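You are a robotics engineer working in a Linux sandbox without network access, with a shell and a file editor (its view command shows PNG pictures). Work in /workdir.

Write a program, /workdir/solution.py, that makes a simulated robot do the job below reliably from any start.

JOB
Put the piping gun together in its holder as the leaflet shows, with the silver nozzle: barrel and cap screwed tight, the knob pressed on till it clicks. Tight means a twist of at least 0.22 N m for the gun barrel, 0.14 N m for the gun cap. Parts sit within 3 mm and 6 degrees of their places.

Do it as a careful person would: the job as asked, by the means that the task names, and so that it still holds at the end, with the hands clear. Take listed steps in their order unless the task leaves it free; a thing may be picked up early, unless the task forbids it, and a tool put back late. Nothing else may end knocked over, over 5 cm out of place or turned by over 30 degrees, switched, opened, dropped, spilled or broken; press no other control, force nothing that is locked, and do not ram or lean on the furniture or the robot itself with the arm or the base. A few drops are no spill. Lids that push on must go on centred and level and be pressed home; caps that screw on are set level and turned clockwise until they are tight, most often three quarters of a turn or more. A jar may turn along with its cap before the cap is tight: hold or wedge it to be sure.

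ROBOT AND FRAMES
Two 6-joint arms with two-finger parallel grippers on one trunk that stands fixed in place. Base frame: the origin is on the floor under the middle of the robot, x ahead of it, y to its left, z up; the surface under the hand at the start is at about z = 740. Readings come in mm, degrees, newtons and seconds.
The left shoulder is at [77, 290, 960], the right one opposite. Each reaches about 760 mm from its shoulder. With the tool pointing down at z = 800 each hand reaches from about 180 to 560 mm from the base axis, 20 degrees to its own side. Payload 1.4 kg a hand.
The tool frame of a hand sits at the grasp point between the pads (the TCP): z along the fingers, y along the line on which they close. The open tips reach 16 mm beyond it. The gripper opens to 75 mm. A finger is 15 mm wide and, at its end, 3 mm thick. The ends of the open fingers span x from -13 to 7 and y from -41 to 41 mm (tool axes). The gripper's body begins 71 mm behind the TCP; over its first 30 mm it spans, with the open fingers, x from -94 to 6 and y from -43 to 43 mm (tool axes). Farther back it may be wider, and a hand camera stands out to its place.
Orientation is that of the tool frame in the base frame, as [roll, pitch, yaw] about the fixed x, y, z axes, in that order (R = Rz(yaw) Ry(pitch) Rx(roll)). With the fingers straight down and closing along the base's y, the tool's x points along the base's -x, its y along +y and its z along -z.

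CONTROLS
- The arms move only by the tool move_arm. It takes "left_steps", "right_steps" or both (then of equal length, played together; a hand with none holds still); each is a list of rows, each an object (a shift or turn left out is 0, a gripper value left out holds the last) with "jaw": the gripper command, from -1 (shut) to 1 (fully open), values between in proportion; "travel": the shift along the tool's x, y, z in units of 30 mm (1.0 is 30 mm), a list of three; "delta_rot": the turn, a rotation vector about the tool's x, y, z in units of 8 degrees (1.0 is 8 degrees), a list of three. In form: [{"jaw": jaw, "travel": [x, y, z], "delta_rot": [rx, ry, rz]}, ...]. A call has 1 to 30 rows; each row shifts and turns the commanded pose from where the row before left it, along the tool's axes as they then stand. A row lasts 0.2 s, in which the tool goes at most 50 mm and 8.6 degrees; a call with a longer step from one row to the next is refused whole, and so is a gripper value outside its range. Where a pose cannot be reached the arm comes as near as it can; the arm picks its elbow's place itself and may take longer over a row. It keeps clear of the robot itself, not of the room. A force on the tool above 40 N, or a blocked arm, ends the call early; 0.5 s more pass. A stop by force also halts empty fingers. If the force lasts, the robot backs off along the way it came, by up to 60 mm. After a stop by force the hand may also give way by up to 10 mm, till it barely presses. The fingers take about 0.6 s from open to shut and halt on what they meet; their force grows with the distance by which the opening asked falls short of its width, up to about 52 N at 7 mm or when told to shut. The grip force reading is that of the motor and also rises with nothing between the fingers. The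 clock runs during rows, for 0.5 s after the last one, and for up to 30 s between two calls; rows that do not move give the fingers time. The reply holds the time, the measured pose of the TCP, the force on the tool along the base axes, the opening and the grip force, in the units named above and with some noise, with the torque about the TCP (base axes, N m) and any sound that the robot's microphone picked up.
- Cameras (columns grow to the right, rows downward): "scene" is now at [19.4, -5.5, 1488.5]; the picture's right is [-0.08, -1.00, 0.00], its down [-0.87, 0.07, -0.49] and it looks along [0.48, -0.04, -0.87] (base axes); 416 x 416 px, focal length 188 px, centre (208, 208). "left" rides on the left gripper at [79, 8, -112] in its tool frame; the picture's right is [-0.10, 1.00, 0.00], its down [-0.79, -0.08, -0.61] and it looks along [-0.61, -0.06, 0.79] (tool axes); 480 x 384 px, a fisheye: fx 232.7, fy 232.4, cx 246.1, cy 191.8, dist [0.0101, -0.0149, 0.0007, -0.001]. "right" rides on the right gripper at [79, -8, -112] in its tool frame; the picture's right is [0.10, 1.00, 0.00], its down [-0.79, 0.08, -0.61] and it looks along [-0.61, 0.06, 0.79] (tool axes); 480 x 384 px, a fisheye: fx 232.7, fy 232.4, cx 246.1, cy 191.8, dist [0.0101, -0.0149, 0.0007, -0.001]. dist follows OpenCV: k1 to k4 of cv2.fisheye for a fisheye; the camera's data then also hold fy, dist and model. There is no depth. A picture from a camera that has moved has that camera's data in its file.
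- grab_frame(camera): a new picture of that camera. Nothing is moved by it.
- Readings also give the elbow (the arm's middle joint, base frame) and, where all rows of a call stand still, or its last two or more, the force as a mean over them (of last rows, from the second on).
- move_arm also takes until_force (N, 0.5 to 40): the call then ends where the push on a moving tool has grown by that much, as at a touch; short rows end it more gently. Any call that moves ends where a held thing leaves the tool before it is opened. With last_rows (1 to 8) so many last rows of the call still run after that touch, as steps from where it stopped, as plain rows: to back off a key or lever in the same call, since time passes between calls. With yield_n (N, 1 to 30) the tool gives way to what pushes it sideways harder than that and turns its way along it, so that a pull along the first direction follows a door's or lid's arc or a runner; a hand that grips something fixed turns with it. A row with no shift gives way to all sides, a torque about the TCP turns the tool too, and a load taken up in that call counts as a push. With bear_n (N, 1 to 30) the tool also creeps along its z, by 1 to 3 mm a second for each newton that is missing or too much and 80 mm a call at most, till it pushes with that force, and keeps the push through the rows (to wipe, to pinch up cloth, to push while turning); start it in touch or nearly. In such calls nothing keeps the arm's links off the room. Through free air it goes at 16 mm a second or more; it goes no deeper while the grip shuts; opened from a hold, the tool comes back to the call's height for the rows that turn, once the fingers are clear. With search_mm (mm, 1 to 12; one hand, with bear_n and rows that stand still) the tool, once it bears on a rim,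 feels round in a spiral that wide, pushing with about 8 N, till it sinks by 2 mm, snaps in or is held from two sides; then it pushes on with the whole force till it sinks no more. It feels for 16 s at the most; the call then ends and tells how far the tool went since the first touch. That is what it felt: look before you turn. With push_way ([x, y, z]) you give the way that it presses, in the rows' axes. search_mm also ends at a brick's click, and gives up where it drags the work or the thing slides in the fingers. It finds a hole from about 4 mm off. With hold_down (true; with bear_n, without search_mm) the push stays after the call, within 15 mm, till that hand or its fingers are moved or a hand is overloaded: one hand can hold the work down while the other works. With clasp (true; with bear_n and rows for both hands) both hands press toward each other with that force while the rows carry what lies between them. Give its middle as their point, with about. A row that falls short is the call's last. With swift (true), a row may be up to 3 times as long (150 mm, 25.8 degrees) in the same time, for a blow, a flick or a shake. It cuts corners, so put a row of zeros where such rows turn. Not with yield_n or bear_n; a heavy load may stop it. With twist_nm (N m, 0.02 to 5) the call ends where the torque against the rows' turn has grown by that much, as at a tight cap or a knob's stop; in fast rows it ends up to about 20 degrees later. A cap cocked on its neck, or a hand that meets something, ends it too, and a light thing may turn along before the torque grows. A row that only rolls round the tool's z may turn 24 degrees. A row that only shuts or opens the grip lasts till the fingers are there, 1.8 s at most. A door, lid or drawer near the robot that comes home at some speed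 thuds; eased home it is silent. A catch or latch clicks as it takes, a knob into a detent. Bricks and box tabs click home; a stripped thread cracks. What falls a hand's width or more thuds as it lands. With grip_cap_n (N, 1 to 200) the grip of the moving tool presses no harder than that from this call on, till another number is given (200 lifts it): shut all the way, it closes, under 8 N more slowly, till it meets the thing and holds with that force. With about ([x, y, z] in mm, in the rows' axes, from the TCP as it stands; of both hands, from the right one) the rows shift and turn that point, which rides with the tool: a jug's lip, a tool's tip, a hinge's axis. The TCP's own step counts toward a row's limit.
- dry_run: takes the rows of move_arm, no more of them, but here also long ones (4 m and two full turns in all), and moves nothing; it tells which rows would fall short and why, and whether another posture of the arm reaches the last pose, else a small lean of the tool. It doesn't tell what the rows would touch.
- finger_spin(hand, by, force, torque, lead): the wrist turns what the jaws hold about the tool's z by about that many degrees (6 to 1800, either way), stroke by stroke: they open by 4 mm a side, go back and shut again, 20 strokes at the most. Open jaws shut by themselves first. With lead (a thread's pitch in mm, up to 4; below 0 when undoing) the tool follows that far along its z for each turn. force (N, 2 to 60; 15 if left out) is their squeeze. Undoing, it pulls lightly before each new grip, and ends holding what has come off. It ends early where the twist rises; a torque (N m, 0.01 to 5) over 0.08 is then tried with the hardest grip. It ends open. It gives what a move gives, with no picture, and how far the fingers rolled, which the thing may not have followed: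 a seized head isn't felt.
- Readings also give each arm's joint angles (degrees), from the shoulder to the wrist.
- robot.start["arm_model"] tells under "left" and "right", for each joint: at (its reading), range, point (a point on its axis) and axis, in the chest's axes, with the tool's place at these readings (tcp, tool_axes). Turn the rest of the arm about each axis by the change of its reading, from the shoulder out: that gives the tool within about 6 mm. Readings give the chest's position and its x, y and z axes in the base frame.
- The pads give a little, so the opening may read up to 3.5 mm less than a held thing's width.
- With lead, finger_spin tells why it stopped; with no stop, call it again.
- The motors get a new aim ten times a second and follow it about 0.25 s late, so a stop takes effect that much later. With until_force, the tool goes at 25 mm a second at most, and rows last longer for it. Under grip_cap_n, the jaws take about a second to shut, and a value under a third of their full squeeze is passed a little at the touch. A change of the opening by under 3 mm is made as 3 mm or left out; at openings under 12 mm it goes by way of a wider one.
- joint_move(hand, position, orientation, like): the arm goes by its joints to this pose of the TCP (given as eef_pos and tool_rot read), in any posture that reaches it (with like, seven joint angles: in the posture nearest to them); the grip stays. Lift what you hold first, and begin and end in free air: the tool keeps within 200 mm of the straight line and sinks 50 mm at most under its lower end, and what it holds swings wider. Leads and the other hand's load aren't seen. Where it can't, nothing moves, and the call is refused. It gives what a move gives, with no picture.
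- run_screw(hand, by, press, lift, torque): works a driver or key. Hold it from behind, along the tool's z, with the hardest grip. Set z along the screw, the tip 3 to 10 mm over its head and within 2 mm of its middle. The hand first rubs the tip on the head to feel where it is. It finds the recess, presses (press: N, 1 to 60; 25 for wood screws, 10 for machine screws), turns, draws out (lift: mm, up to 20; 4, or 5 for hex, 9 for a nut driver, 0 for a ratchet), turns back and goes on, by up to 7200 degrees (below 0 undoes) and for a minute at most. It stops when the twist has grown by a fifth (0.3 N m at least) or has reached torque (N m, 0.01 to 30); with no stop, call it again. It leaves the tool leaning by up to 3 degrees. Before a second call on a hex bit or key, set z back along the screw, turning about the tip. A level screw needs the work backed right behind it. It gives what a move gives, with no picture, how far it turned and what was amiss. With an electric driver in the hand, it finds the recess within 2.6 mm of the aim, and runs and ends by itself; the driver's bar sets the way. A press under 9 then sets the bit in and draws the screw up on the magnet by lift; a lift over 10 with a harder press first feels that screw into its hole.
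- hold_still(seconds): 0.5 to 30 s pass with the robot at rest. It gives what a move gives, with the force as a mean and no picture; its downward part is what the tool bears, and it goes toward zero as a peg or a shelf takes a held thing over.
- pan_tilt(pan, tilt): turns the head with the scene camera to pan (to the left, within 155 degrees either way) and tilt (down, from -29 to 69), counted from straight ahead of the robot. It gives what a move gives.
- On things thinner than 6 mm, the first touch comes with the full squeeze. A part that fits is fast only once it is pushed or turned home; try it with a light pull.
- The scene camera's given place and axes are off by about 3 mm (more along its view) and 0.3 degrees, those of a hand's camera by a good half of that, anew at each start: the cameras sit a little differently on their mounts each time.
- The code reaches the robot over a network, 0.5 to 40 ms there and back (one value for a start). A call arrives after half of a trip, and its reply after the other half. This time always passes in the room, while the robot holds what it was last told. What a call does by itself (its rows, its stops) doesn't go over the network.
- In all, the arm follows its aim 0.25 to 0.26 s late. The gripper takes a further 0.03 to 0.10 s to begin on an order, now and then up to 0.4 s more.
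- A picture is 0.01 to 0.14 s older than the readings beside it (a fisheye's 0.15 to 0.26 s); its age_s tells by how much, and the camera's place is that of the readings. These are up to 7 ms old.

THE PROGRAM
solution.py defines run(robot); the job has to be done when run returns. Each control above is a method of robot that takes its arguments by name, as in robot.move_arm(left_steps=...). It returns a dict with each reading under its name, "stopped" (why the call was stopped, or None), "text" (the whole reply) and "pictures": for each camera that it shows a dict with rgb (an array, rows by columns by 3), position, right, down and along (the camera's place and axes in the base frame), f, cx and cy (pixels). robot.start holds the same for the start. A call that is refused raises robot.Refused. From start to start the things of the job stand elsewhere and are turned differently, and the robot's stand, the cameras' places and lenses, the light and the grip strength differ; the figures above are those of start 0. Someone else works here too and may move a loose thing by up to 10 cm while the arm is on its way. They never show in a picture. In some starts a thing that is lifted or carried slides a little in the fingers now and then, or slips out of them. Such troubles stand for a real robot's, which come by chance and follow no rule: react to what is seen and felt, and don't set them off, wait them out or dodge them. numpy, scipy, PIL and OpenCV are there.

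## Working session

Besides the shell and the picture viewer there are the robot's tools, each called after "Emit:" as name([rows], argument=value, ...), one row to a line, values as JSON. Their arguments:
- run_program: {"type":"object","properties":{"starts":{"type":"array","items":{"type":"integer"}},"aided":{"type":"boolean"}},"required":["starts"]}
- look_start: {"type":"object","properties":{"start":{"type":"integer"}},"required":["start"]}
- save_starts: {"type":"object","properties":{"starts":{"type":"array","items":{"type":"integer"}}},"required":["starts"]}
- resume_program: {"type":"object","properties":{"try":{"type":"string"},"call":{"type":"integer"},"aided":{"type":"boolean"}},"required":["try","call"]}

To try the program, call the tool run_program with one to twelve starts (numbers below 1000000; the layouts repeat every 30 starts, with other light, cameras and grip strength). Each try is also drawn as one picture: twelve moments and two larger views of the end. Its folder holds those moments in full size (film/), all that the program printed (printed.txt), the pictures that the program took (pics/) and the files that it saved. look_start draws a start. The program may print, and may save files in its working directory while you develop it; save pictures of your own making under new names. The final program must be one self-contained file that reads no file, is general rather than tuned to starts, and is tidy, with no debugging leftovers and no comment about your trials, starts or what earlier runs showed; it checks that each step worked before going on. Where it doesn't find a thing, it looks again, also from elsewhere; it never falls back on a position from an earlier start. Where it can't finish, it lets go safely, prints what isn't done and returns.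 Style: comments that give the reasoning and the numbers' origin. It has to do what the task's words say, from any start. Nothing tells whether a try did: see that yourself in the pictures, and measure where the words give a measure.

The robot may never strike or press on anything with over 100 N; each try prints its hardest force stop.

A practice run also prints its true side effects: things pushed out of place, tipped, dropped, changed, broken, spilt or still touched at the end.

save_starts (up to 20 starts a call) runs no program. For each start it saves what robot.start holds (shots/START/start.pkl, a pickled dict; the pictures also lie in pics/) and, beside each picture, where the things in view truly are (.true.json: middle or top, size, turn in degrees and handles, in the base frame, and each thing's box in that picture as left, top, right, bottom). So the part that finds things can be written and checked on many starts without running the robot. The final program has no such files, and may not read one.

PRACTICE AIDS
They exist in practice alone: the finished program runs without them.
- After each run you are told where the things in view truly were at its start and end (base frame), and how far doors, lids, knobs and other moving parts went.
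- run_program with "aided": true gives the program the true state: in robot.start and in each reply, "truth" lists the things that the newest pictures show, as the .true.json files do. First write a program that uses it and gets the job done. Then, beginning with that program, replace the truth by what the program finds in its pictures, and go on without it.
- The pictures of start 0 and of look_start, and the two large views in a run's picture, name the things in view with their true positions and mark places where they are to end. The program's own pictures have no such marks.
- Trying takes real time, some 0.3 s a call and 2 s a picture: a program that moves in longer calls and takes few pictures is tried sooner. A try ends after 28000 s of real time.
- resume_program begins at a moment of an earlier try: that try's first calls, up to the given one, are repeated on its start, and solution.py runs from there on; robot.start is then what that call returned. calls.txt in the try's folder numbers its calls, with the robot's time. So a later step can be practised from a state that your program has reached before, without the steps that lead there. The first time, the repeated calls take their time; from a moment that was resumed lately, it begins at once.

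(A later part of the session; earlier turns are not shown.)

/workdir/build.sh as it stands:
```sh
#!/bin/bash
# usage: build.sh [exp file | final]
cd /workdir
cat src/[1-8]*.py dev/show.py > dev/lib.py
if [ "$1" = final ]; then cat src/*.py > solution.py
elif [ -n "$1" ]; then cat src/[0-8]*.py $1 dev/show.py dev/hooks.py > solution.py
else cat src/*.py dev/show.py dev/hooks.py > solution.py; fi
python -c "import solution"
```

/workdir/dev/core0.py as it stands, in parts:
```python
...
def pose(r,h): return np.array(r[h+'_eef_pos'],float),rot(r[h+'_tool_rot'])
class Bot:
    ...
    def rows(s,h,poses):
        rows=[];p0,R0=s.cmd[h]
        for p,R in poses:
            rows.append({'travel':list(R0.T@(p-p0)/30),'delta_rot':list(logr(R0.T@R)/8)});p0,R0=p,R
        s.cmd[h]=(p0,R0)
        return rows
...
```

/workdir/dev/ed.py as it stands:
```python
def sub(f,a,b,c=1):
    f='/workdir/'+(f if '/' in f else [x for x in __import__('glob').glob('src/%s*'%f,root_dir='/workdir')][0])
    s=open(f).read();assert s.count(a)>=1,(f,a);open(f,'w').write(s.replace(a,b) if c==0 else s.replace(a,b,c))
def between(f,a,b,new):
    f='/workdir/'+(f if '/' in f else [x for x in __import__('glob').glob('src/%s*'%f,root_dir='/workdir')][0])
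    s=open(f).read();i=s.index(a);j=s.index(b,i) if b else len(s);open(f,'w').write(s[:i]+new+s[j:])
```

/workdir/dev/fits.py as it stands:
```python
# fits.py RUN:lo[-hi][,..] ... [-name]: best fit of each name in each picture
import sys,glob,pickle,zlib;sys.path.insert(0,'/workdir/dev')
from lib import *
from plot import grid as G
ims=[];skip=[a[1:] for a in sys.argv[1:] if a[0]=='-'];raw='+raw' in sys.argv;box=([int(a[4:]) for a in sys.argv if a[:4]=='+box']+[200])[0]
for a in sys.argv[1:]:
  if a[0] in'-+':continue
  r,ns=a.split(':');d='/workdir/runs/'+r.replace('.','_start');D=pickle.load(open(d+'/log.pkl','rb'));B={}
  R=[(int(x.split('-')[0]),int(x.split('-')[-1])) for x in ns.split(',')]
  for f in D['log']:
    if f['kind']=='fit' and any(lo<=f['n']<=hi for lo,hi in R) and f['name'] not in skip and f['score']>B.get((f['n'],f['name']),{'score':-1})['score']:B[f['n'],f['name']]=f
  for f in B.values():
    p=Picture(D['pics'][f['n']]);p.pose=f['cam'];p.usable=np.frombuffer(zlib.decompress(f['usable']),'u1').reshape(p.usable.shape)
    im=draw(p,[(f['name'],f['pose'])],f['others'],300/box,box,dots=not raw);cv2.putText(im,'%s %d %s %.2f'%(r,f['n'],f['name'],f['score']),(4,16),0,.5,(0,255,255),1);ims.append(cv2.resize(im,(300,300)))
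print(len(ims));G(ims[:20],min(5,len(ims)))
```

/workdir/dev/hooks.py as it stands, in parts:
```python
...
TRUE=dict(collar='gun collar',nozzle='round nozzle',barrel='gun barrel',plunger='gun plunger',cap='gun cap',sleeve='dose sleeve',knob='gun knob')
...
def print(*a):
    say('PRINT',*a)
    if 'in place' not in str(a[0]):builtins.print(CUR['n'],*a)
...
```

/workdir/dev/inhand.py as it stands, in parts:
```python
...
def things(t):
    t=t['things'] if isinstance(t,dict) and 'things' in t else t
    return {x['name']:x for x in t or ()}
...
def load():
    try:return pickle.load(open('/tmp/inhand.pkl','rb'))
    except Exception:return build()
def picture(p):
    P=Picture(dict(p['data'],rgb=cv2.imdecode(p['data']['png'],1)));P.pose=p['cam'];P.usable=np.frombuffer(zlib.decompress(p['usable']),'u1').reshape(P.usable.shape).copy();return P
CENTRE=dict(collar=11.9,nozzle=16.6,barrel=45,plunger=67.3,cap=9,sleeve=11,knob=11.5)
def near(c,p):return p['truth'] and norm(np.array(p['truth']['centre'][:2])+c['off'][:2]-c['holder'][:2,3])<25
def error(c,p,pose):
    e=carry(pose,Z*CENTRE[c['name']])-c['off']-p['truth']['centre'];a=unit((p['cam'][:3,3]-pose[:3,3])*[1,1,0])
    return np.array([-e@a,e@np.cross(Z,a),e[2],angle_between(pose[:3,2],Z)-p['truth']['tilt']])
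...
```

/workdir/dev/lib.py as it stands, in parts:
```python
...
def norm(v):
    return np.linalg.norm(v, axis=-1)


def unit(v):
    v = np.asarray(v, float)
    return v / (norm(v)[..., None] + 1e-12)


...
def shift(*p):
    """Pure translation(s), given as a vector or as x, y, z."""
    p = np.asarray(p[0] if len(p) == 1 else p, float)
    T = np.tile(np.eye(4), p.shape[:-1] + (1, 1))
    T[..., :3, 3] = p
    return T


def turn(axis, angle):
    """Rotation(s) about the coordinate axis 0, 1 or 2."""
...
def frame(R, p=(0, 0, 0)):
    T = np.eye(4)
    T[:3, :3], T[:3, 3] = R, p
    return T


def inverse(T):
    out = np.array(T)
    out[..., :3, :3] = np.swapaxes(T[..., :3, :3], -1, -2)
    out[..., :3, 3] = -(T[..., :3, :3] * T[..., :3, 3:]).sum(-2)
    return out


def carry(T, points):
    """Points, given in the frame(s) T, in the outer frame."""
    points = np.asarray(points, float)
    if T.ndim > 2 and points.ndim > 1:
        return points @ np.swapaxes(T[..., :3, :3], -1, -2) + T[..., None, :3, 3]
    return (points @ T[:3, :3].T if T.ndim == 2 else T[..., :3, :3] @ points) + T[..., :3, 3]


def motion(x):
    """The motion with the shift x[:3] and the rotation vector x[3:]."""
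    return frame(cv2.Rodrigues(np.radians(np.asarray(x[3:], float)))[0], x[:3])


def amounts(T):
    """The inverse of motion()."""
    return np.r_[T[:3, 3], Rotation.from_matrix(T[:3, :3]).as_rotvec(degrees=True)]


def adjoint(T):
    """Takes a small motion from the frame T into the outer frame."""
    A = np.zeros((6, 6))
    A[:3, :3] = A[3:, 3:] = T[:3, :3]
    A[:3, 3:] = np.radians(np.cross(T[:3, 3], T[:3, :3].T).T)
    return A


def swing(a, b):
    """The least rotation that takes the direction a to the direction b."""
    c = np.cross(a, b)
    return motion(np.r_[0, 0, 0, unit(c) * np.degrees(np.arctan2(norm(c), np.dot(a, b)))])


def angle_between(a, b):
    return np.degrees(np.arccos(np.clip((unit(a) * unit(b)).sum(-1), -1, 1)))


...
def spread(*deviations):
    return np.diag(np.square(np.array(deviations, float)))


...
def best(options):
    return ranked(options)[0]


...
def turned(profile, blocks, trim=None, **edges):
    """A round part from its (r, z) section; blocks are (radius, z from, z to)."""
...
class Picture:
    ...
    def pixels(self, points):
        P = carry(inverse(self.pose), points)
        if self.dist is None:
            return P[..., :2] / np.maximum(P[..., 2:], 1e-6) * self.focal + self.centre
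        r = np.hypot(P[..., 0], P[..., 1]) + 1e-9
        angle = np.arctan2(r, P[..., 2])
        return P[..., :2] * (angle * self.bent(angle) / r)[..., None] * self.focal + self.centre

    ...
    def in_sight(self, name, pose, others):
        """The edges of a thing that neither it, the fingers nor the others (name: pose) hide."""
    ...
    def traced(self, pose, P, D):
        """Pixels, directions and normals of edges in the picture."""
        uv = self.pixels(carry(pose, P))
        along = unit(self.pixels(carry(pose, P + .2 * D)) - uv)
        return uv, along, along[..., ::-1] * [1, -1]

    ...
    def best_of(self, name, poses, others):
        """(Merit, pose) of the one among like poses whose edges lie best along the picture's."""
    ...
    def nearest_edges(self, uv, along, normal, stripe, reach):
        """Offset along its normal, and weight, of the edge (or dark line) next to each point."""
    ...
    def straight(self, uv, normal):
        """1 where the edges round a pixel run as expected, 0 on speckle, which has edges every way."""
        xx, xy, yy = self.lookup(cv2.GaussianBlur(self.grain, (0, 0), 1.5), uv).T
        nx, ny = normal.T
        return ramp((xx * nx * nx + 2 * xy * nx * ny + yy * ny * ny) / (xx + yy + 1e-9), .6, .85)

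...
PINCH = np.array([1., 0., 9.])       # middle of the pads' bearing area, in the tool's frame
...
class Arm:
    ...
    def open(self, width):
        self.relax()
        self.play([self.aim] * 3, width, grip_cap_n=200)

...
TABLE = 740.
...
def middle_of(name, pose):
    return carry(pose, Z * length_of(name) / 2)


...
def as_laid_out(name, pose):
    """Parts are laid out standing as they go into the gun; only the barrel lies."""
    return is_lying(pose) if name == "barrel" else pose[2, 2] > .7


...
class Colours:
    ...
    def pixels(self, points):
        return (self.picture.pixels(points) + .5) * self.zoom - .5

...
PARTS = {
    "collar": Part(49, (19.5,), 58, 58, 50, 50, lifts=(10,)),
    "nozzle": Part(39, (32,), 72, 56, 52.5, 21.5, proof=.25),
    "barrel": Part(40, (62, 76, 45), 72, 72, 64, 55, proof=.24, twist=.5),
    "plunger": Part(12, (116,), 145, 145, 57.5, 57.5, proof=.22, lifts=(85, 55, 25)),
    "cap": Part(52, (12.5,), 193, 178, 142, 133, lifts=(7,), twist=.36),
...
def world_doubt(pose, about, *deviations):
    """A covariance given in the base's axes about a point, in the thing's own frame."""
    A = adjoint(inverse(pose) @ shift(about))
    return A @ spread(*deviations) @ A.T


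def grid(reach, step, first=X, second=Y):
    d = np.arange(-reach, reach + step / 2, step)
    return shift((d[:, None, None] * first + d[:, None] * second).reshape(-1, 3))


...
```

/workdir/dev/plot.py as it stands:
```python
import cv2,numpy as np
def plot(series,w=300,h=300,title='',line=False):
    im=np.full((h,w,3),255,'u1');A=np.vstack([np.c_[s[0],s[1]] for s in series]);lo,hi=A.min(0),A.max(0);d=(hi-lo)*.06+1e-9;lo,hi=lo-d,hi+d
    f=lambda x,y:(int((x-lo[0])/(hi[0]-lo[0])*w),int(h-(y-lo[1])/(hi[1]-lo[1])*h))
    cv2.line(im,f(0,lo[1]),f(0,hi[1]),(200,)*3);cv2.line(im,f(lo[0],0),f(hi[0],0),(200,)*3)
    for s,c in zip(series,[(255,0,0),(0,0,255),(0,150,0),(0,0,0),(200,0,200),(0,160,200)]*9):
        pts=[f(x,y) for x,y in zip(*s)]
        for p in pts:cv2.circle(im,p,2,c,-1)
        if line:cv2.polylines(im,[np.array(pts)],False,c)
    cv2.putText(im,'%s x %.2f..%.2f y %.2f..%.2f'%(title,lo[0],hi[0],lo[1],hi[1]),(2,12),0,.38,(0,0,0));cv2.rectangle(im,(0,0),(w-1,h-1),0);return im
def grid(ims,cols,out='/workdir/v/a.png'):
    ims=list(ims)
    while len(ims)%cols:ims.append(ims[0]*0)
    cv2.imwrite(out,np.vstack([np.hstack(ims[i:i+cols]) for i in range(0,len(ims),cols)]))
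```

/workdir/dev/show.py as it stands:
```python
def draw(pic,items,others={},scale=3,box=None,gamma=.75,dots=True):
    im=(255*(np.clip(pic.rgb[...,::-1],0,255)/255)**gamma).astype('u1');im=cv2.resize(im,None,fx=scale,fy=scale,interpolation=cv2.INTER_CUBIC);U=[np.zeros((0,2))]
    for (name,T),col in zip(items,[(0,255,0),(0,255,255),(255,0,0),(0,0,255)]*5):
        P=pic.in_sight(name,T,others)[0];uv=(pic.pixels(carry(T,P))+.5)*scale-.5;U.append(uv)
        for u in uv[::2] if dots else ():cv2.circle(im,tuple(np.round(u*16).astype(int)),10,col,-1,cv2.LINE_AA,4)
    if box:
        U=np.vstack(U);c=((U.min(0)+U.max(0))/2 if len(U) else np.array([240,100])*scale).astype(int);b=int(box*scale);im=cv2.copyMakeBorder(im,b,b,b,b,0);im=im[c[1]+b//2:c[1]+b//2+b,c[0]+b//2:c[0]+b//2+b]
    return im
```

```bash
cd /workdir/dev && cat > t_load.py <<'E'
from inhand import *
D=load();np.set_printoptions(precision=1,suppress=True)
class A_:pass
def estimator(dt,sw,use_held=True,bonus=.0,margin=.1):
    def f(arm,picture):
        name, tool = arm.holds, picture.pose @ inverse(arm.lens)
        pads, A = tool @ shift(PINCH), adjoint(inverse(arm.taken) @ shift(PINCH))
        up=unit(tool[2, :3] * (1, 0, 1))
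        slide = A @ np.r_[3 * up, 0, 0, 0]
        doubt=A @ spread(dt,1.5,dt,1,sw(name),1) @ A.T + np.outer(slide, slide)
        ways=shift(np.outer(np.arange(-9, 9.1, 1.5), up))
        starts=[picture.best_of(name, pads @ ways @ shift(-PINCH) @ arm.taken, {})[1]]
        if use_held:starts.insert(0,tool@arm.held)
        fit=best((f.score,f) for f in (picture.fit(name,tool@arm.taken,doubt,{},s,reaches=R) for s in starts))[1]
        wide=False
        if fit.score<.42:
            swings=range(-32,33,4)
            options=[picture.best_of(name, pads @ grid(12,2,X,Z) @ turn(1, a) @ shift(-PINCH) @ arm.taken, {}) for a in swings]
            start = best((merit - abs(a) / 200, pose) for a, (merit, pose) in zip(swings, options))[1]
            other=picture.fit(name,start,A@spread(3,1.5,3,2,5,2)@A.T,{})
            if other.score>fit.score+margin:fit=other;arm.taken=inverse(tool)@fit.pose;wide=True
        arm.held=inverse(tool)@fit.pose
        return fit,wide
    return f
def test(f,names=PARTS,verbose=False):
    for name in names:
        E=[];Sc=[];I=[];W=[];T=[]
        for c in D:
            if c['name']!=name:continue
            a=A_();a.holds=name;a.taken=a.held=c['taken']
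            for p in c['pics']:
                a.lens=p['lens'];fit,wide=f(a,picture(p));Sc.append((round(fit.score,2),c['run'],p['n']))
                if wide:W.append((c['run'],p['n'],round(fit.score,2)))
                if near(c,p) and p['truth']['tilt']<90:(T if p['touched'] else E).append(error(c,p,fit.pose));I+=[] if p['touched'] else [(c['run'],p['n'])]
        E=np.array(E);print('%-8s'%name,'mean',E.mean(0),'sd',E.std(0),'max',abs(E).max(0),'touched max',np.abs(T).max(0) if T else '','wide',W)
        if verbose:print('    low',sorted(Sc)[:5],'worst',[(I[k],E[k]) for k in np.argsort(-norm(E[:,:3]))[:3]])
if __name__=='__main__':
    R=eval(sys.argv[2]) if sys.argv[2:] else (6,4,3,2,2,1.5)
    test(eval(sys.argv[1]),verbose=True)
E
python t_load.py "estimator(2.5,lambda n:2 if n=='plunger' else .7)" > /tmp/a.txt & python t_load.py "estimator(2.5,lambda n:1 if n=='plunger' else .4)" "(4,3,2,2,1.5)" > /tmp/b.txt; wait; cat /tmp/a.txt; echo; cat /tmp/b.txt
```

```text
collar   mean [-0.7 -0.   0.3  0. ] sd [0.5 0.3 0.6 0.7] max [1.7 0.9 3.8 3.9] touched max  wide []
    low [(0.43, '027.61', 64), (0.47, '028.74', 65), (0.51, '025.14', 48), (0.51, '028.78', 63), (0.55, '025.3', 49)] worst [(('025.13', 49), array([-1.2,  0.2,  3.8, -3.9])), (('028.79', 68), array([-1.6, -0.4,  0.8,  1.6])), (('025.13', 51), array([-1.7,  0.4,  0.5, -1.3]))]
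nozzle   mean [-0.5  0.2  0.1  0.2] sd [0.7 0.3 0.6 0.5] max [1.9 0.9 2.2 1.6] touched max  wide []
    low [(0.32, '028.84', 193), (0.39, '027.61', 169), (0.47, '028.84', 127), (0.47, '028.84', 200), (0.48, '027.61', 176)] worst [(('025.10', 92), array([-1.8,  0.7,  1.2,  0.4])), (('025.6', 103), array([-0.2, -0.2,  2.2,  0.4])), (('025.5', 100), array([-1.3,  0.4,  1.6,  0.1]))]
barrel   mean [-0.6  0.  -0.9  0.4] sd [0.7 0.5 1.1 0.4] max [1.6 1.2 3.2 1.3] touched max [1.  0.9 3.4 1.2] wide []
    low [(0.09, '028.79', 157), (0.39, '027.63', 239), (0.42, '028.74', 191), (0.42, '028.74', 194), (0.43, '028.85', 257)] worst [(('028.85', 191), array([ 1.1,  1.2, -3.2, -0.6])), (('028.77', 173), array([ 0.3, -0. , -3.2,  0.1])), (('028.85', 188), array([ 0.7,  0.5, -2.9,  1.1]))]
plunger  mean [ 2.1  0.2  0.2 -0.8] sd [1.1 0.5 1.3 0.6] max [4.  1.4 3.5 2.6] touched max [2.5 1.2 1.3 4.3] wide [('027.63', 451, 0.75)]
    low [(0.44, '027.61', 445), (0.47, '027.61', 448), (0.48, '027.60', 449), (0.5, '027.60', 452), (0.51, '027.61', 482)] worst [(('025.5', 316), array([ 4. ,  0.8, -0.3, -0. ])), (('028.76', 347), array([ 4. ,  0.4, -0.5, -0.5])), (('027.62', 479), array([ 1.5, -0.3,  3.5,  0.4]))]
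cap      mean [ 0.2  0.2 -0.5  0.1] sd [0.6 0.3 0.6 0.4] max [2.4 0.8 1.4 2. ] touched max [0.9 0.8 0.4 0.2] wide []
    low [(0.57, '027.61', 558), (0.61, '028.84', 481), (0.62, '025.5', 354), (0.63, '028.74', 444), (0.67, '027.61', 530)] worst [(('025.10', 335), array([-2.4,  0.6,  1.4,  2. ])), (('025.5', 357), array([ 1.7,  0.4,  0.6, -0.8])), (('028.85', 640), array([ 0.5,  0.4, -1.4,  0.3]))]
sleeve   mean [-1.   0.1 -0.3 -0. ] sd [0.7 0.4 1.  0.6] max [2.4 1.2 3.6 1.6] touched max [1.7 0.8 1.2 0.7] wide []
    low [(0.43, '027.60', 735), (0.44, '025.3', 502), (0.49, '025.4', 541), (0.52, '027.61', 762), (0.52, '028.76', 601)] worst [(('025.3', 671), array([-2.4,  0.1,  3.6,  1.2])), (('025.3', 669), array([-1.5,  0.7,  2.2, -1.2])), (('028.85', 1057), array([-2.2,  0. , -1.5, -0.1]))]
knob     mean [-0.4  0.2 -0.3 -0.1] sd [0.8 0.5 0.5 0.6] max [2.7 1.3 1.2 1.9] touched max  wide []
    low [(0.41, '028.74', 673), (0.45, '027.63', 832), (0.48, '028.74', 670), (0.48, '028.80', 611), (0.49, '028.75', 596)] worst [(('027.61', 935), array([-2.7,  0.5, -0.7,  1.5])), (('027.61', 932), array([-2.4,  1.1, -0.8, -0.1])), (('028.80', 618), array([-2.1,  1.3,  0.1, -0.7]))]

collar   mean [-0.7 -0.   0.3  0. ] sd [0.5 0.3 0.7 0.8] max [2.4 0.9 3.8 4. ] touched max  wide [('027.61', 64, 0.49)]
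    low [(0.47, '028.74', 65), (0.47, '028.78', 63), (0.49, '027.61', 64), (0.51, '025.14', 48), (0.53, '028.79', 71)] worst [(('025.13', 49), array([-1.2,  0.2,  3.8, -4. ])), (('025.13', 51), array([-2.4,  0.3,  1.6, -3.7])), (('028.79', 68), array([-1.8, -0.4,  0.9,  2. ]))]
nozzle   mean [-0.3  0.2  0.   0.3] sd [0.8 0.3 0.6 0.6] max [1.8 0.9 2.1 2.6] touched max  wide []
    low [(0.32, '028.84', 193), (0.38, '027.61', 169), (0.46, '028.84', 200), (0.47, '027.61', 176), (0.47, '028.84', 127)] worst [(('025.6', 103), array([ 0.1, -0.2,  2.1,  0.5])), (('025.10', 92), array([-1.5,  0.6,  1.1,  0.6])), (('028.83', 129), array([ 1.6,  0. , -1.1,  2.6]))]
barrel   mean [-0.6  0.  -0.8  0.3] sd [0.6 0.4 1.1 0.4] max [1.6 1.3 3.1 1.1] touched max [0.8 0.9 3.2 0.7] wide [('027.64', 243, 0.54)]
    low [(0.1, '028.79', 157), (0.39, '027.63', 239), (0.39, '028.83', 171), (0.41, '028.85', 191), (0.42, '028.74', 191)] worst [(('028.77', 173), array([ 0.3, -0. , -3.1,  0.1])), (('028.85', 191), array([ 0.8,  1.3, -2.8, -0.1])), (('028.85', 188), array([ 0.6,  0.5, -2.6,  0.6]))]
plunger  mean [ 2.3  0.2  0.1 -0.7] sd [1.1 0.5 1.3 0.6] max [4.2 1.4 3.6 2.2] touched max [2.8 1.2 1.4 6.8] wide [('027.63', 451, 0.75)]
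    low [(0.45, '027.61', 445), (0.47, '027.61', 448), (0.48, '028.85', 584), (0.49, '027.60', 449), (0.49, '027.60', 452)] worst [(('025.5', 316), array([ 4.2,  0.8, -0.3,  0.1])), (('028.76', 347), array([ 4.1,  0.4, -0.4, -0.5])), (('027.62', 479), array([ 1.7, -0.4,  3.5,  0.5]))]
cap      mean [ 0.1  0.2 -0.5  0.1] sd [0.7 0.3 0.6 0.5] max [3.  0.8 1.7 2.4] touched max [1.2 0.8 0.3 0.4] wide []
    low [(0.57, '027.61', 558), (0.61, '028.84', 481), (0.62, '025.5', 354), (0.62, '028.74', 444), (0.67, '025.9', 360)] worst [(('025.10', 335), array([-3. ,  0.6,  1.7,  2.4])), (('025.5', 357), array([ 1.6,  0.4,  0.7, -0.7])), (('028.85', 640), array([ 0.4,  0.4, -1.4,  0.3]))]
sleeve   mean [-1.1  0.2 -0.3 -0. ] sd [0.7 0.4 1.  0.8] max [3.7 1.2 3.8 2.8] touched max [1.7 0.8 1.2 0.8] wide [('027.60', 735, 0.53)]
    low [(0.4, '025.3', 502), (0.48, '025.4', 541), (0.52, '027.61', 762), (0.52, '028.76', 601), (0.52, '028.85', 1050)] worst [(('025.3', 671), array([-2.6,  0.1,  3.8,  1.3])), (('027.60', 743), array([-3.7, -0.2, -2. ,  2.5])), (('027.60', 740), array([-2.9,  0.2, -1.3, -2.8]))]
knob     mean [-0.4  0.2 -0.3 -0.1] sd [0.8 0.5 0.5 0.6] max [2.8 1.2 1.3 2.1] touched max  wide []
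    low [(0.41, '028.74', 673), (0.45, '027.63', 832), (0.48, '028.74', 670), (0.48, '028.80', 611), (0.49, '028.75', 596)] worst [(('027.61', 935), array([-2.8,  0.5, -0.7,  1.4])), (('027.61', 932), array([-2.4,  1.1, -0.8, -0.1])), (('028.80', 618), array([-1.8,  1.2,  0. , -0.8]))]
```

```bash
cd /workdir/dev && cat > t_tab.py <<'E'
from inhand import *
np.set_printoptions(precision=1,suppress=True)
R={}
for d in sorted(glob.glob('/workdir/runs/02[578]_*')):
    D=pickle.load(open(d+'/log.pkl','rb'))
    if 'holder' not in D['bench']['places']:continue
    H=D['bench']['places']['holder'];off=H[:3,3]-[round((H[0,3]-385)/50)*50+385,round(H[1,3]/50)*50,740]
    last=None;fit=None;k=0
    for e in D['log']:
        if e['kind']=='fit' and e['name']!='holder':
            if k==1 and e['name']==last['holds']:
                t=things(D['pics'][e['n']]['truth']).get(TRUE[e['name']]);m=D['models'][last['arm']=='right'];lens=m['mount']@motion(m['state'][18:])
                if t and rec is not None:R.setdefault(e['name'],[]).append([*rec,*error(dict(name=e['name'],off=off),dict(truth=t,cam=e['cam']),e['cam']@inverse(lens)@last['held']),t['tilt'],*closing])
                k=0
            fit=e
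        if e['kind']=='move':
            if e['holds'] and not last['holds']:
                t=things(D['pics'][fit['n']]['truth']).get(TRUE[fit['name']]);k=1
                rec=error(dict(name=fit['name'],off=off),dict(truth=t,cam=fit['cam']),fit['pose']) if t and as_laid_out(fit['name'],fit['pose']) else None
                a=unit((fit['cam'][:3,3]-fit['pose'][:3,3])*[1,1,0]);v=carry(last['tool'],PINCH)-carry(prev['tool'],PINCH);closing=(-v@a,v[2],amounts(inverse(prev['tool'])@last['tool'])[4])
            prev=last;last=e
for n,A in R.items():
    A=np.array(A);print('%-8s'%n,len(A),'table',np.median(A[:,:4],0),A[:,:4].std(0),'lifted-table',np.median(A[:,4:8]-A[:,:4],0),(A[:,4:8]-A[:,:4]).std(0),'true tilt',A[:,8].mean().round(1),'closing',A[:,9:].mean(0))
E
python t_tab.py; python fits.py 028.76:340-347 028.80:336-342 -holder +box230
```

```text
collar   36 table [ 0.1  0.  -0.4  0.2] [1.  1.  0.8 0.2] lifted-table [ 0.1  0.1  0.2 -0.7] [0.7 0.7 0.8 0.4] true tilt 0.9 closing [-0.4 -1.   0. ]
nozzle   32 table [-0.5 -0.2 -0.6  0.1] [1.  0.9 0.8 0.1] lifted-table [ 0.2  0.   0.1 -0.4] [0.8 0.7 0.5 0.5] true tilt 1.0 closing [-0.4 -1.4  0. ]
barrel   40 table [-0.2  0.1 -0.4  0.1] [1.5 1.  1.  0.3] lifted-table [-0.  -0.4  0.4  0.1] [1.  0.9 6.8 0.3] true tilt 90.1 closing [ 0.  -1.2  0.1]
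plunger  28 table [ 1.8  0.2 -0.3  0.6] [1.1 0.9 0.5 0.3] lifted-table [ 0.1 -0.4 -0.4 -1.2] [0.7 0.7 7.7 0.5] true tilt 1.0 closing [-0.2 -1.1  0.1]
cap      30 table [-0.8  0.3 -0.6  0.2] [2.  1.3 0.8 0.1] lifted-table [ 0.1 -0.1 -0.  -0.3] [6.3 1.9 5.7 1.4] true tilt 1.1 closing [-0.4 -0.9  0.1]
sleeve   29 table [-1.8  0.2 -0.3  0.1] [ 1.1  1.   0.9 32.8] lifted-table [-0.2  0.1  0.1 -0.3] [0.7 1.  0.6 0.5] true tilt 6.8 closing [-0.1 -0.6 -0. ]
knob     26 table [-1.4  0.3 -0.7  0.2] [1.2 0.9 0.6 0.1] lifted-table [ 0.  -0.1  0.5 -0.3] [0.7 0.6 0.5 0.3] true tilt 0.8 closing [-0.2 -0.5  0. ]
5
```

View /workdir/v/a.png

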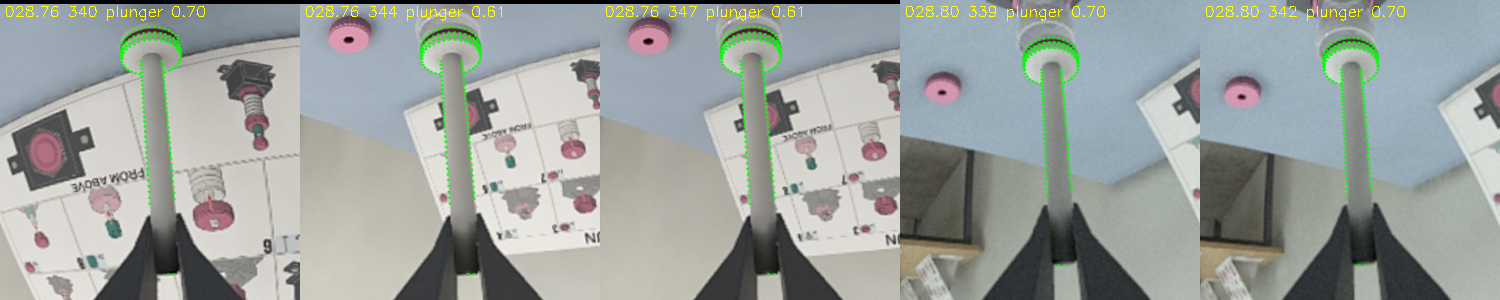

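```bash
cd /workdir/dev && cat > t_dims.py <<'E'
from inhand import *
np.set_printoptions(precision=2,suppress=True)
def table_set():
    try:return pickle.load(open('/tmp/tab.pkl','rb'))
    except Exception:pass
    R={}
    for d in sorted(glob.glob('/workdir/runs/02[578]_*')):
        D=pickle.load(open(d+'/log.pkl','rb'))
        if 'holder' not in D['bench']['places']:continue
        H=D['bench']['places']['holder'];off=H[:3,3]-[round((H[0,3]-385)/50)*50+385,round(H[1,3]/50)*50,740]
        last=None;seen={}
        for e in D['log']:
            if e['kind']=='move':last=e
            if e['kind']=='fit' and e['name']!='holder' and e['others'] and not last['holds'] and e['score']>seen.get(e['n'],{'score':.3})['score']:seen[e['n']]=e
        for e in seen.values():
            n=e['name'];P=D['pics'][e['n']];t=things(P['truth']).get(TRUE[n])
            if not t or abs(t['tilt']-angle_between(e['pose'][:3,2],Z))>5 or norm(middle_of(n,e['pose'])-off-t['centre'])>7 or not as_laid_out(n,e['pose']) or t['centre'][2]>(810 if n=='plunger' else 765):continue
            data={k:v for k,v in P.items() if k not in('truth','rgb')};data['png']=cv2.imencode('.png',P['rgb'])[1]
            R.setdefault(n,[]).append(dict(data=data,cam=e['cam'],usable=e['usable'],truth=t,off=off,pose=e['pose'],others=e['others'],run=d[-11:],n=e['n']))
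    pickle.dump(R,open('/tmp/tab.pkl','wb'));return R
def true_pose(n,p):
    a=p['pose'][:3,2];R=swing(a,unit(a*[1,1,0]) if n=='barrel' else Z)[:3,:3]@p['pose'][:3,:3]
    T=frame(R);c=np.array(p['truth']['centre'],float)+p['off'];T=shift(c-carry(T,Z*CENTRE[n]))@T
    T[2,3]=TABLE+20.1*(n=='barrel');return T
def items(n):
    for p in table_set()[n]:yield picture(p),p['pose'],true_pose(n,p),p['others'],(1.1,1.1,.7,.3,.3,3)
    for c in load():
        for p in c['pics']:
            if c['name']==n and near(c,p) and not p['touched'] and p['truth']['tilt']<3:
                T=p['cam']@inverse(p['lens'])@c['taken'];T=shift(np.array(p['truth']['centre'])+c['off']-carry(T,Z*CENTRE[n]))@T
                yield picture(p),T,T,{},(.7,.7,.8,.6,.6,3)
if __name__=='__main__':
  for n in sys.argv[1:]:
    keys={};rows=[]
    for P,start,true,others,sd in items(n):
        doubt=world_doubt(true,middle_of(n,true),*sd)
        f=P.fit(n,true,doubt*4,others,start,reaches=(3,2,2,1.5))
        if f.score<.35:continue
        X_,D_,st=P.in_sight(n,f.pose,others);uv,al,no=P.traced(f.pose,X_,D_);o,w=P.nearest_edges(uv,al,no,st,1.5);w=w/(1+(o/.6)**2)**2*P.straight(uv,no)
        J=((P.pixels(carry(f.pose@np.array([motion(x) for x in np.eye(6)*.02]),X_))-uv)*no).sum(-1).T/.02
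        out=unit(X_*[1,1,0]);Jr=((P.pixels(carry(f.pose,X_+.02*out))-uv)*no).sum(-1)/.02;Jz=((P.pixels(carry(f.pose,X_+.02*Z))-uv)*no).sum(-1)/.02
        K=np.zeros((len(X_),40))
        for i,(x,d) in enumerate(zip(X_,D_)):
            r=round(float(np.hypot(*x[:2])),1);key=('flank',r if abs(d[2])>.99 else 0) if abs(d[2])>.5 else ('ring',r,round(float(x[2]),1))
            k=keys.setdefault(key,len(keys));K[i,2*k]=Jr[i];K[i,2*k+1]=Jz[i]*(key[0]=='ring')
        rows.append((J,K,o,w,np.linalg.inv(doubt),amounts(inverse(true)@f.pose)))
    H=np.eye(40)/1.**2;b=np.zeros(40);cnt=np.zeros(40)
    for J,K,o,w,pr,x0 in rows:
        w=w*1.;A=J.T*w@J+pr;B=J.T*w@K;g=J.T@(w*o)-pr@x0;Ai=np.linalg.inv(A)
        H+=K.T*w@K-B.T@Ai@B;b+=K.T@(w*o)-B.T@Ai@g;cnt+=(K!=0).T@w
    th=np.linalg.solve(H,b);sd=np.sqrt(np.diag(np.linalg.inv(H)));print(n,len(rows))
    for key,k in sorted(keys.items()):print('  ',key,'dr %.2f (%.2f) dz %.2f (%.2f)'%(th[2*k],sd[2*k],th[2*k+1],sd[2*k+1]),'weight a picture %.1f'%(cnt[2*k]/len(rows)))
E
python t_dims.py plunger sleeve knob cap barrel nozzle
```

```text
plunger 130
   ('flank', 6.0) dr -0.02 (0.01) dz 0.00 (1.00) weight a picture 66.0
   ('flank', 17.0) dr -0.25 (0.03) dz 0.00 (1.00) weight a picture 7.5
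   ('ring', 4.7, 133.5) dr -0.16 (0.10) dz 0.09 (0.12) weight a picture 3.6
   ('ring', 17.0, 0.0) dr -0.25 (0.05) dz 2.21 (0.19) weight a picture 15.8
   ('ring', 17.0, 4.7) dr -0.27 (0.04) dz 2.03 (0.17) weight a picture 19.3
   ('ring', 17.0, 8.2) dr -0.11 (0.03) dz 2.33 (0.16) weight a picture 22.5
   ('ring', 17.0, 10.7) dr -0.06 (0.02) dz 1.71 (0.15) weight a picture 32.8
sleeve 131
   ('flank', 11.3) dr -0.05 (0.02) dz 0.00 (1.00) weight a picture 9.9
   ('ring', 6.5, 20.8) dr 0.14 (0.04) dz -1.18 (0.11) weight a picture 10.1
   ('ring', 7.0, 21.6) dr -0.00 (0.04) dz -1.13 (0.10) weight a picture 12.8
   ('ring', 11.3, 0.0) dr -0.02 (0.03) dz -1.38 (0.11) weight a picture 24.2
   ('ring', 11.3, 21.6) dr 0.14 (0.02) dz -1.02 (0.09) weight a picture 31.3
knob 127
   ('flank', 12.3) dr -0.22 (0.14) dz 0.00 (1.00) weight a picture 0.2
   ('flank', 16.9) dr 0.04 (0.03) dz 0.00 (1.00) weight a picture 5.4
   ('ring', 12.3, 0.0) dr -0.20 (0.05) dz -1.13 (0.12) weight a picture 13.1
   ('ring', 14.0, 22.2) dr 0.03 (0.02) dz -0.62 (0.10) weight a picture 44.3
   ('ring', 16.9, 9.2) dr 0.05 (0.03) dz -0.70 (0.11) weight a picture 18.6
   ('ring', 16.9, 19.1) dr 0.10 (0.02) dz -0.59 (0.10) weight a picture 44.6
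cap 136
   ('flank', 25.9) dr 0.20 (0.04) dz 0.00 (1.00) weight a picture 3.8
   ('ring', 6.5, 17.3) dr -0.03 (0.02) dz -0.75 (0.10) weight a picture 19.0
   ('ring', 23.9, 17.3) dr 0.18 (0.04) dz -0.91 (0.10) weight a picture 34.2
   ('ring', 25.9, 0.0) dr -0.03 (0.03) dz -0.79 (0.11) weight a picture 27.3
barrel 187
   ('flank', 20.1) dr 0.09 (0.01) dz 0.00 (1.00) weight a picture 52.1
   ('ring', 13.0, 0.0) dr -0.01 (0.08) dz -0.29 (0.08) weight a picture 5.0
   ('ring', 18.9, 89.5) dr 0.14 (0.03) dz -0.16 (0.08) weight a picture 19.7
   ('ring', 19.3, 0.0) dr 0.15 (0.08) dz -0.18 (0.09) weight a picture 4.8
   ('ring', 19.3, 89.5) dr 0.13 (0.04) dz -0.33 (0.09) weight a picture 9.7
   ('ring', 20.1, 1.8) dr 0.08 (0.03) dz -0.30 (0.08) weight a picture 18.3
   ('ring', 20.1, 19.8) dr 0.07 (0.03) dz -0.25 (0.08) weight a picture 10.3
   ('ring', 20.1, 30.0) dr 0.17 (0.05) dz -0.16 (0.07) weight a picture 10.7
   ('ring', 20.1, 40.0) dr 0.16 (0.05) dz -0.15 (0.07) weight a picture 10.6
   ('ring', 20.1, 50.0) dr 0.16 (0.05) dz -0.15 (0.08) weight a picture 10.5
   ('ring', 20.1, 60.0) dr 0.20 (0.04) dz -0.16 (0.08) weight a picture 9.8
   ('ring', 20.1, 70.0) dr 0.22 (0.04) dz -0.16 (0.08) weight a picture 9.0
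   ('ring', 20.1, 77.5) dr 0.16 (0.02) dz -0.12 (0.08) weight a picture 14.3
   ('ring', 20.1, 87.3) dr 0.13 (0.03) dz -0.39 (0.09) weight a picture 6.3
nozzle 153
   ('flank', 0) dr 0.17 (0.04) dz 0.00 (1.00) weight a picture 6.2
   ('ring', 6.1, 0.0) dr 0.01 (0.09) dz -0.93 (0.19) weight a picture 2.2
   ('ring', 12.3, 32.8) dr -0.04 (0.01) dz -0.29 (0.09) weight a picture 42.1
   ('ring', 19.5, 31.1) dr -0.18 (0.04) dz -0.57 (0.11) weight a picture 9.9
   ('ring', 19.5, 32.8) dr 0.08 (0.02) dz -0.31 (0.09) weight a picture 46.4
```

```bash
cd /workdir && PYTHONPATH=dev python - <<'E'
from ed import *
between('30','    "barrel": turned(','    "cap": turned(','''    "barrel": turned(
        [(0, 0), (20.2, 0), (20.2, 89.5), (0, 89.5)], [(20, 0, 90)],
        rings=[(19.4, 0, -1), (19.4, 89.5, -1), (20.2, 1.7, 1), (20.2, 19.8), (20.2, 77.6),
               (20.2, 87.2, 1), (13, 0), (19, 89.5)],
        stripes=[(20.25, z) for z in (30, 40, 50, 60, 70)], flanks=[(20.2, 1.7, 20.2, 87.2)]),
    "plunger": turned(
        [(0, 0), (14, 0), (16.8, 2.7), (16.8, 12.9), (6, 12.9), (6, 134), (0, 134)],
        [(17, 0, 13), (6, 13, 135)],
        rings=[(16.8, 2.7), (16.8, 7.2), (16.9, 11), (16.9, 12.9), (4.6, 134, -1)],
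        flanks=[(16.8, 2.7, 16.8, 12.9), (6, 12.9, 6, 133)]),
''')
between('30','    "sleeve": turned(','    "knob": turned(','''    "sleeve": turned(
        [(6.6, 0), (11.4, 0), (11.4, 21.9), (7, 21.9), (6.6, 21)], [(11.5, 0, 22)],
        rings=[(11.3, 0), (11.4, 21.9), (7, 21.9, 1), (6.6, 21, -1)],
        flanks=[(11.3, 0, 11.4, 21.9)], pitch=1),
''')
E
./build.sh; cd dev; python t_load.py "estimator(2.5,lambda n:2 if n=='plunger' else .7)" > /tmp/a.txt & python t_load.py "estimator(2.5,lambda n:1.5,bonus=0)" > /tmp/b.txt; wait; grep -v low /tmp/a.txt; echo; grep -v low /tmp/b.txt; python t_dims.py plunger
```

```text
collar   mean [-0.7 -0.   0.3  0. ] sd [0.5 0.3 0.6 0.7] max [1.7 0.9 3.8 3.9] touched max  wide []
nozzle   mean [-0.5  0.2  0.1  0.2] sd [0.7 0.3 0.6 0.5] max [1.9 0.9 2.2 1.6] touched max  wide []
barrel   mean [-0.3  0.  -0.9  0.4] sd [0.7 0.5 1.1 0.5] max [1.6 1.3 3.8 1.3] touched max [1.4 0.9 3.9 1.3] wide [('027.64', 243, 0.54)]
plunger  mean [ 1.2  0.2 -0.3 -0.4] sd [1.  0.5 1.2 0.6] max [3.1 1.3 3.5 2. ] touched max [1.6 1.2 1.6 3.7] wide [('027.63', 451, 0.6)]
cap      mean [ 0.2  0.2 -0.5  0.1] sd [0.6 0.3 0.6 0.4] max [2.4 0.8 1.4 2. ] touched max [0.9 0.8 0.4 0.2] wide []
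sleeve   mean [-0.1  0.1 -0.9 -0.1] sd [0.7 0.4 0.9 0.6] max [2.  1.2 2.7 1.6] touched max [0.4 0.7 1.5 0.7] wide []
knob     mean [-0.4  0.2 -0.3 -0.1] sd [0.8 0.5 0.5 0.6] max [2.7 1.3 1.2 1.9] touched max  wide []

collar   mean [-0.7 -0.   0.3  0.1] sd [0.5 0.3 0.6 0.6] max [1.8 0.9 3.8 3.9] touched max  wide []
nozzle   mean [-0.8  0.2  0.3  0.1] sd [0.7 0.3 0.6 0.7] max [2.  0.9 2.2 3.4] touched max  wide []
barrel   mean [-0.2  0.  -1.   0.5] sd [0.7 0.5 1.1 0.6] max [1.7 1.3 3.9 1.6] touched max [1.5 0.9 4.  1.5] wide []
plunger  mean [ 1.2  0.2 -0.3 -0.4] sd [1.  0.5 1.2 0.6] max [3.  1.3 3.5 1.9] touched max [1.6 1.2 1.6 4.6] wide [('027.63', 451, 0.6)]
cap      mean [ 0.3  0.2 -0.6  0. ] sd [0.6 0.3 0.5 0.4] max [1.8 0.8 1.4 0.9] touched max [0.5 0.8 0.6 0.5] wide []
sleeve   mean [-0.1  0.1 -1.  -0.1] sd [0.6 0.4 0.8 0.7] max [2.  1.2 2.1 2.2] touched max [0.5 0.7 1.5 0.6] wide []
knob     mean [-0.5  0.2 -0.3 -0.1] sd [0.8 0.5 0.5 0.6] max [2.8 1.3 1.2 1.6] touched max  wide []
plunger 130
   ('flank', 6.0) dr -0.02 (0.01) dz 0.00 (1.00) weight a picture 65.7
   ('flank', 16.8) dr -0.11 (0.03) dz 0.00 (1.00) weight a picture 7.2
   ('ring', 4.6, 134.0) dr -0.01 (0.10) dz -0.28 (0.12) weight a picture 3.9
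   ('ring', 16.8, 2.7) dr -0.05 (0.05) dz 0.98 (0.18) weight a picture 17.1
   ('ring', 16.8, 7.2) dr -0.17 (0.04) dz 0.67 (0.16) weight a picture 21.4
   ('ring', 16.9, 11.0) dr 0.04 (0.02) dz 1.33 (0.15) weight a picture 26.0
   ('ring', 16.9, 12.9) dr -0.03 (0.02) dz 0.36 (0.14) weight a picture 36.6
```

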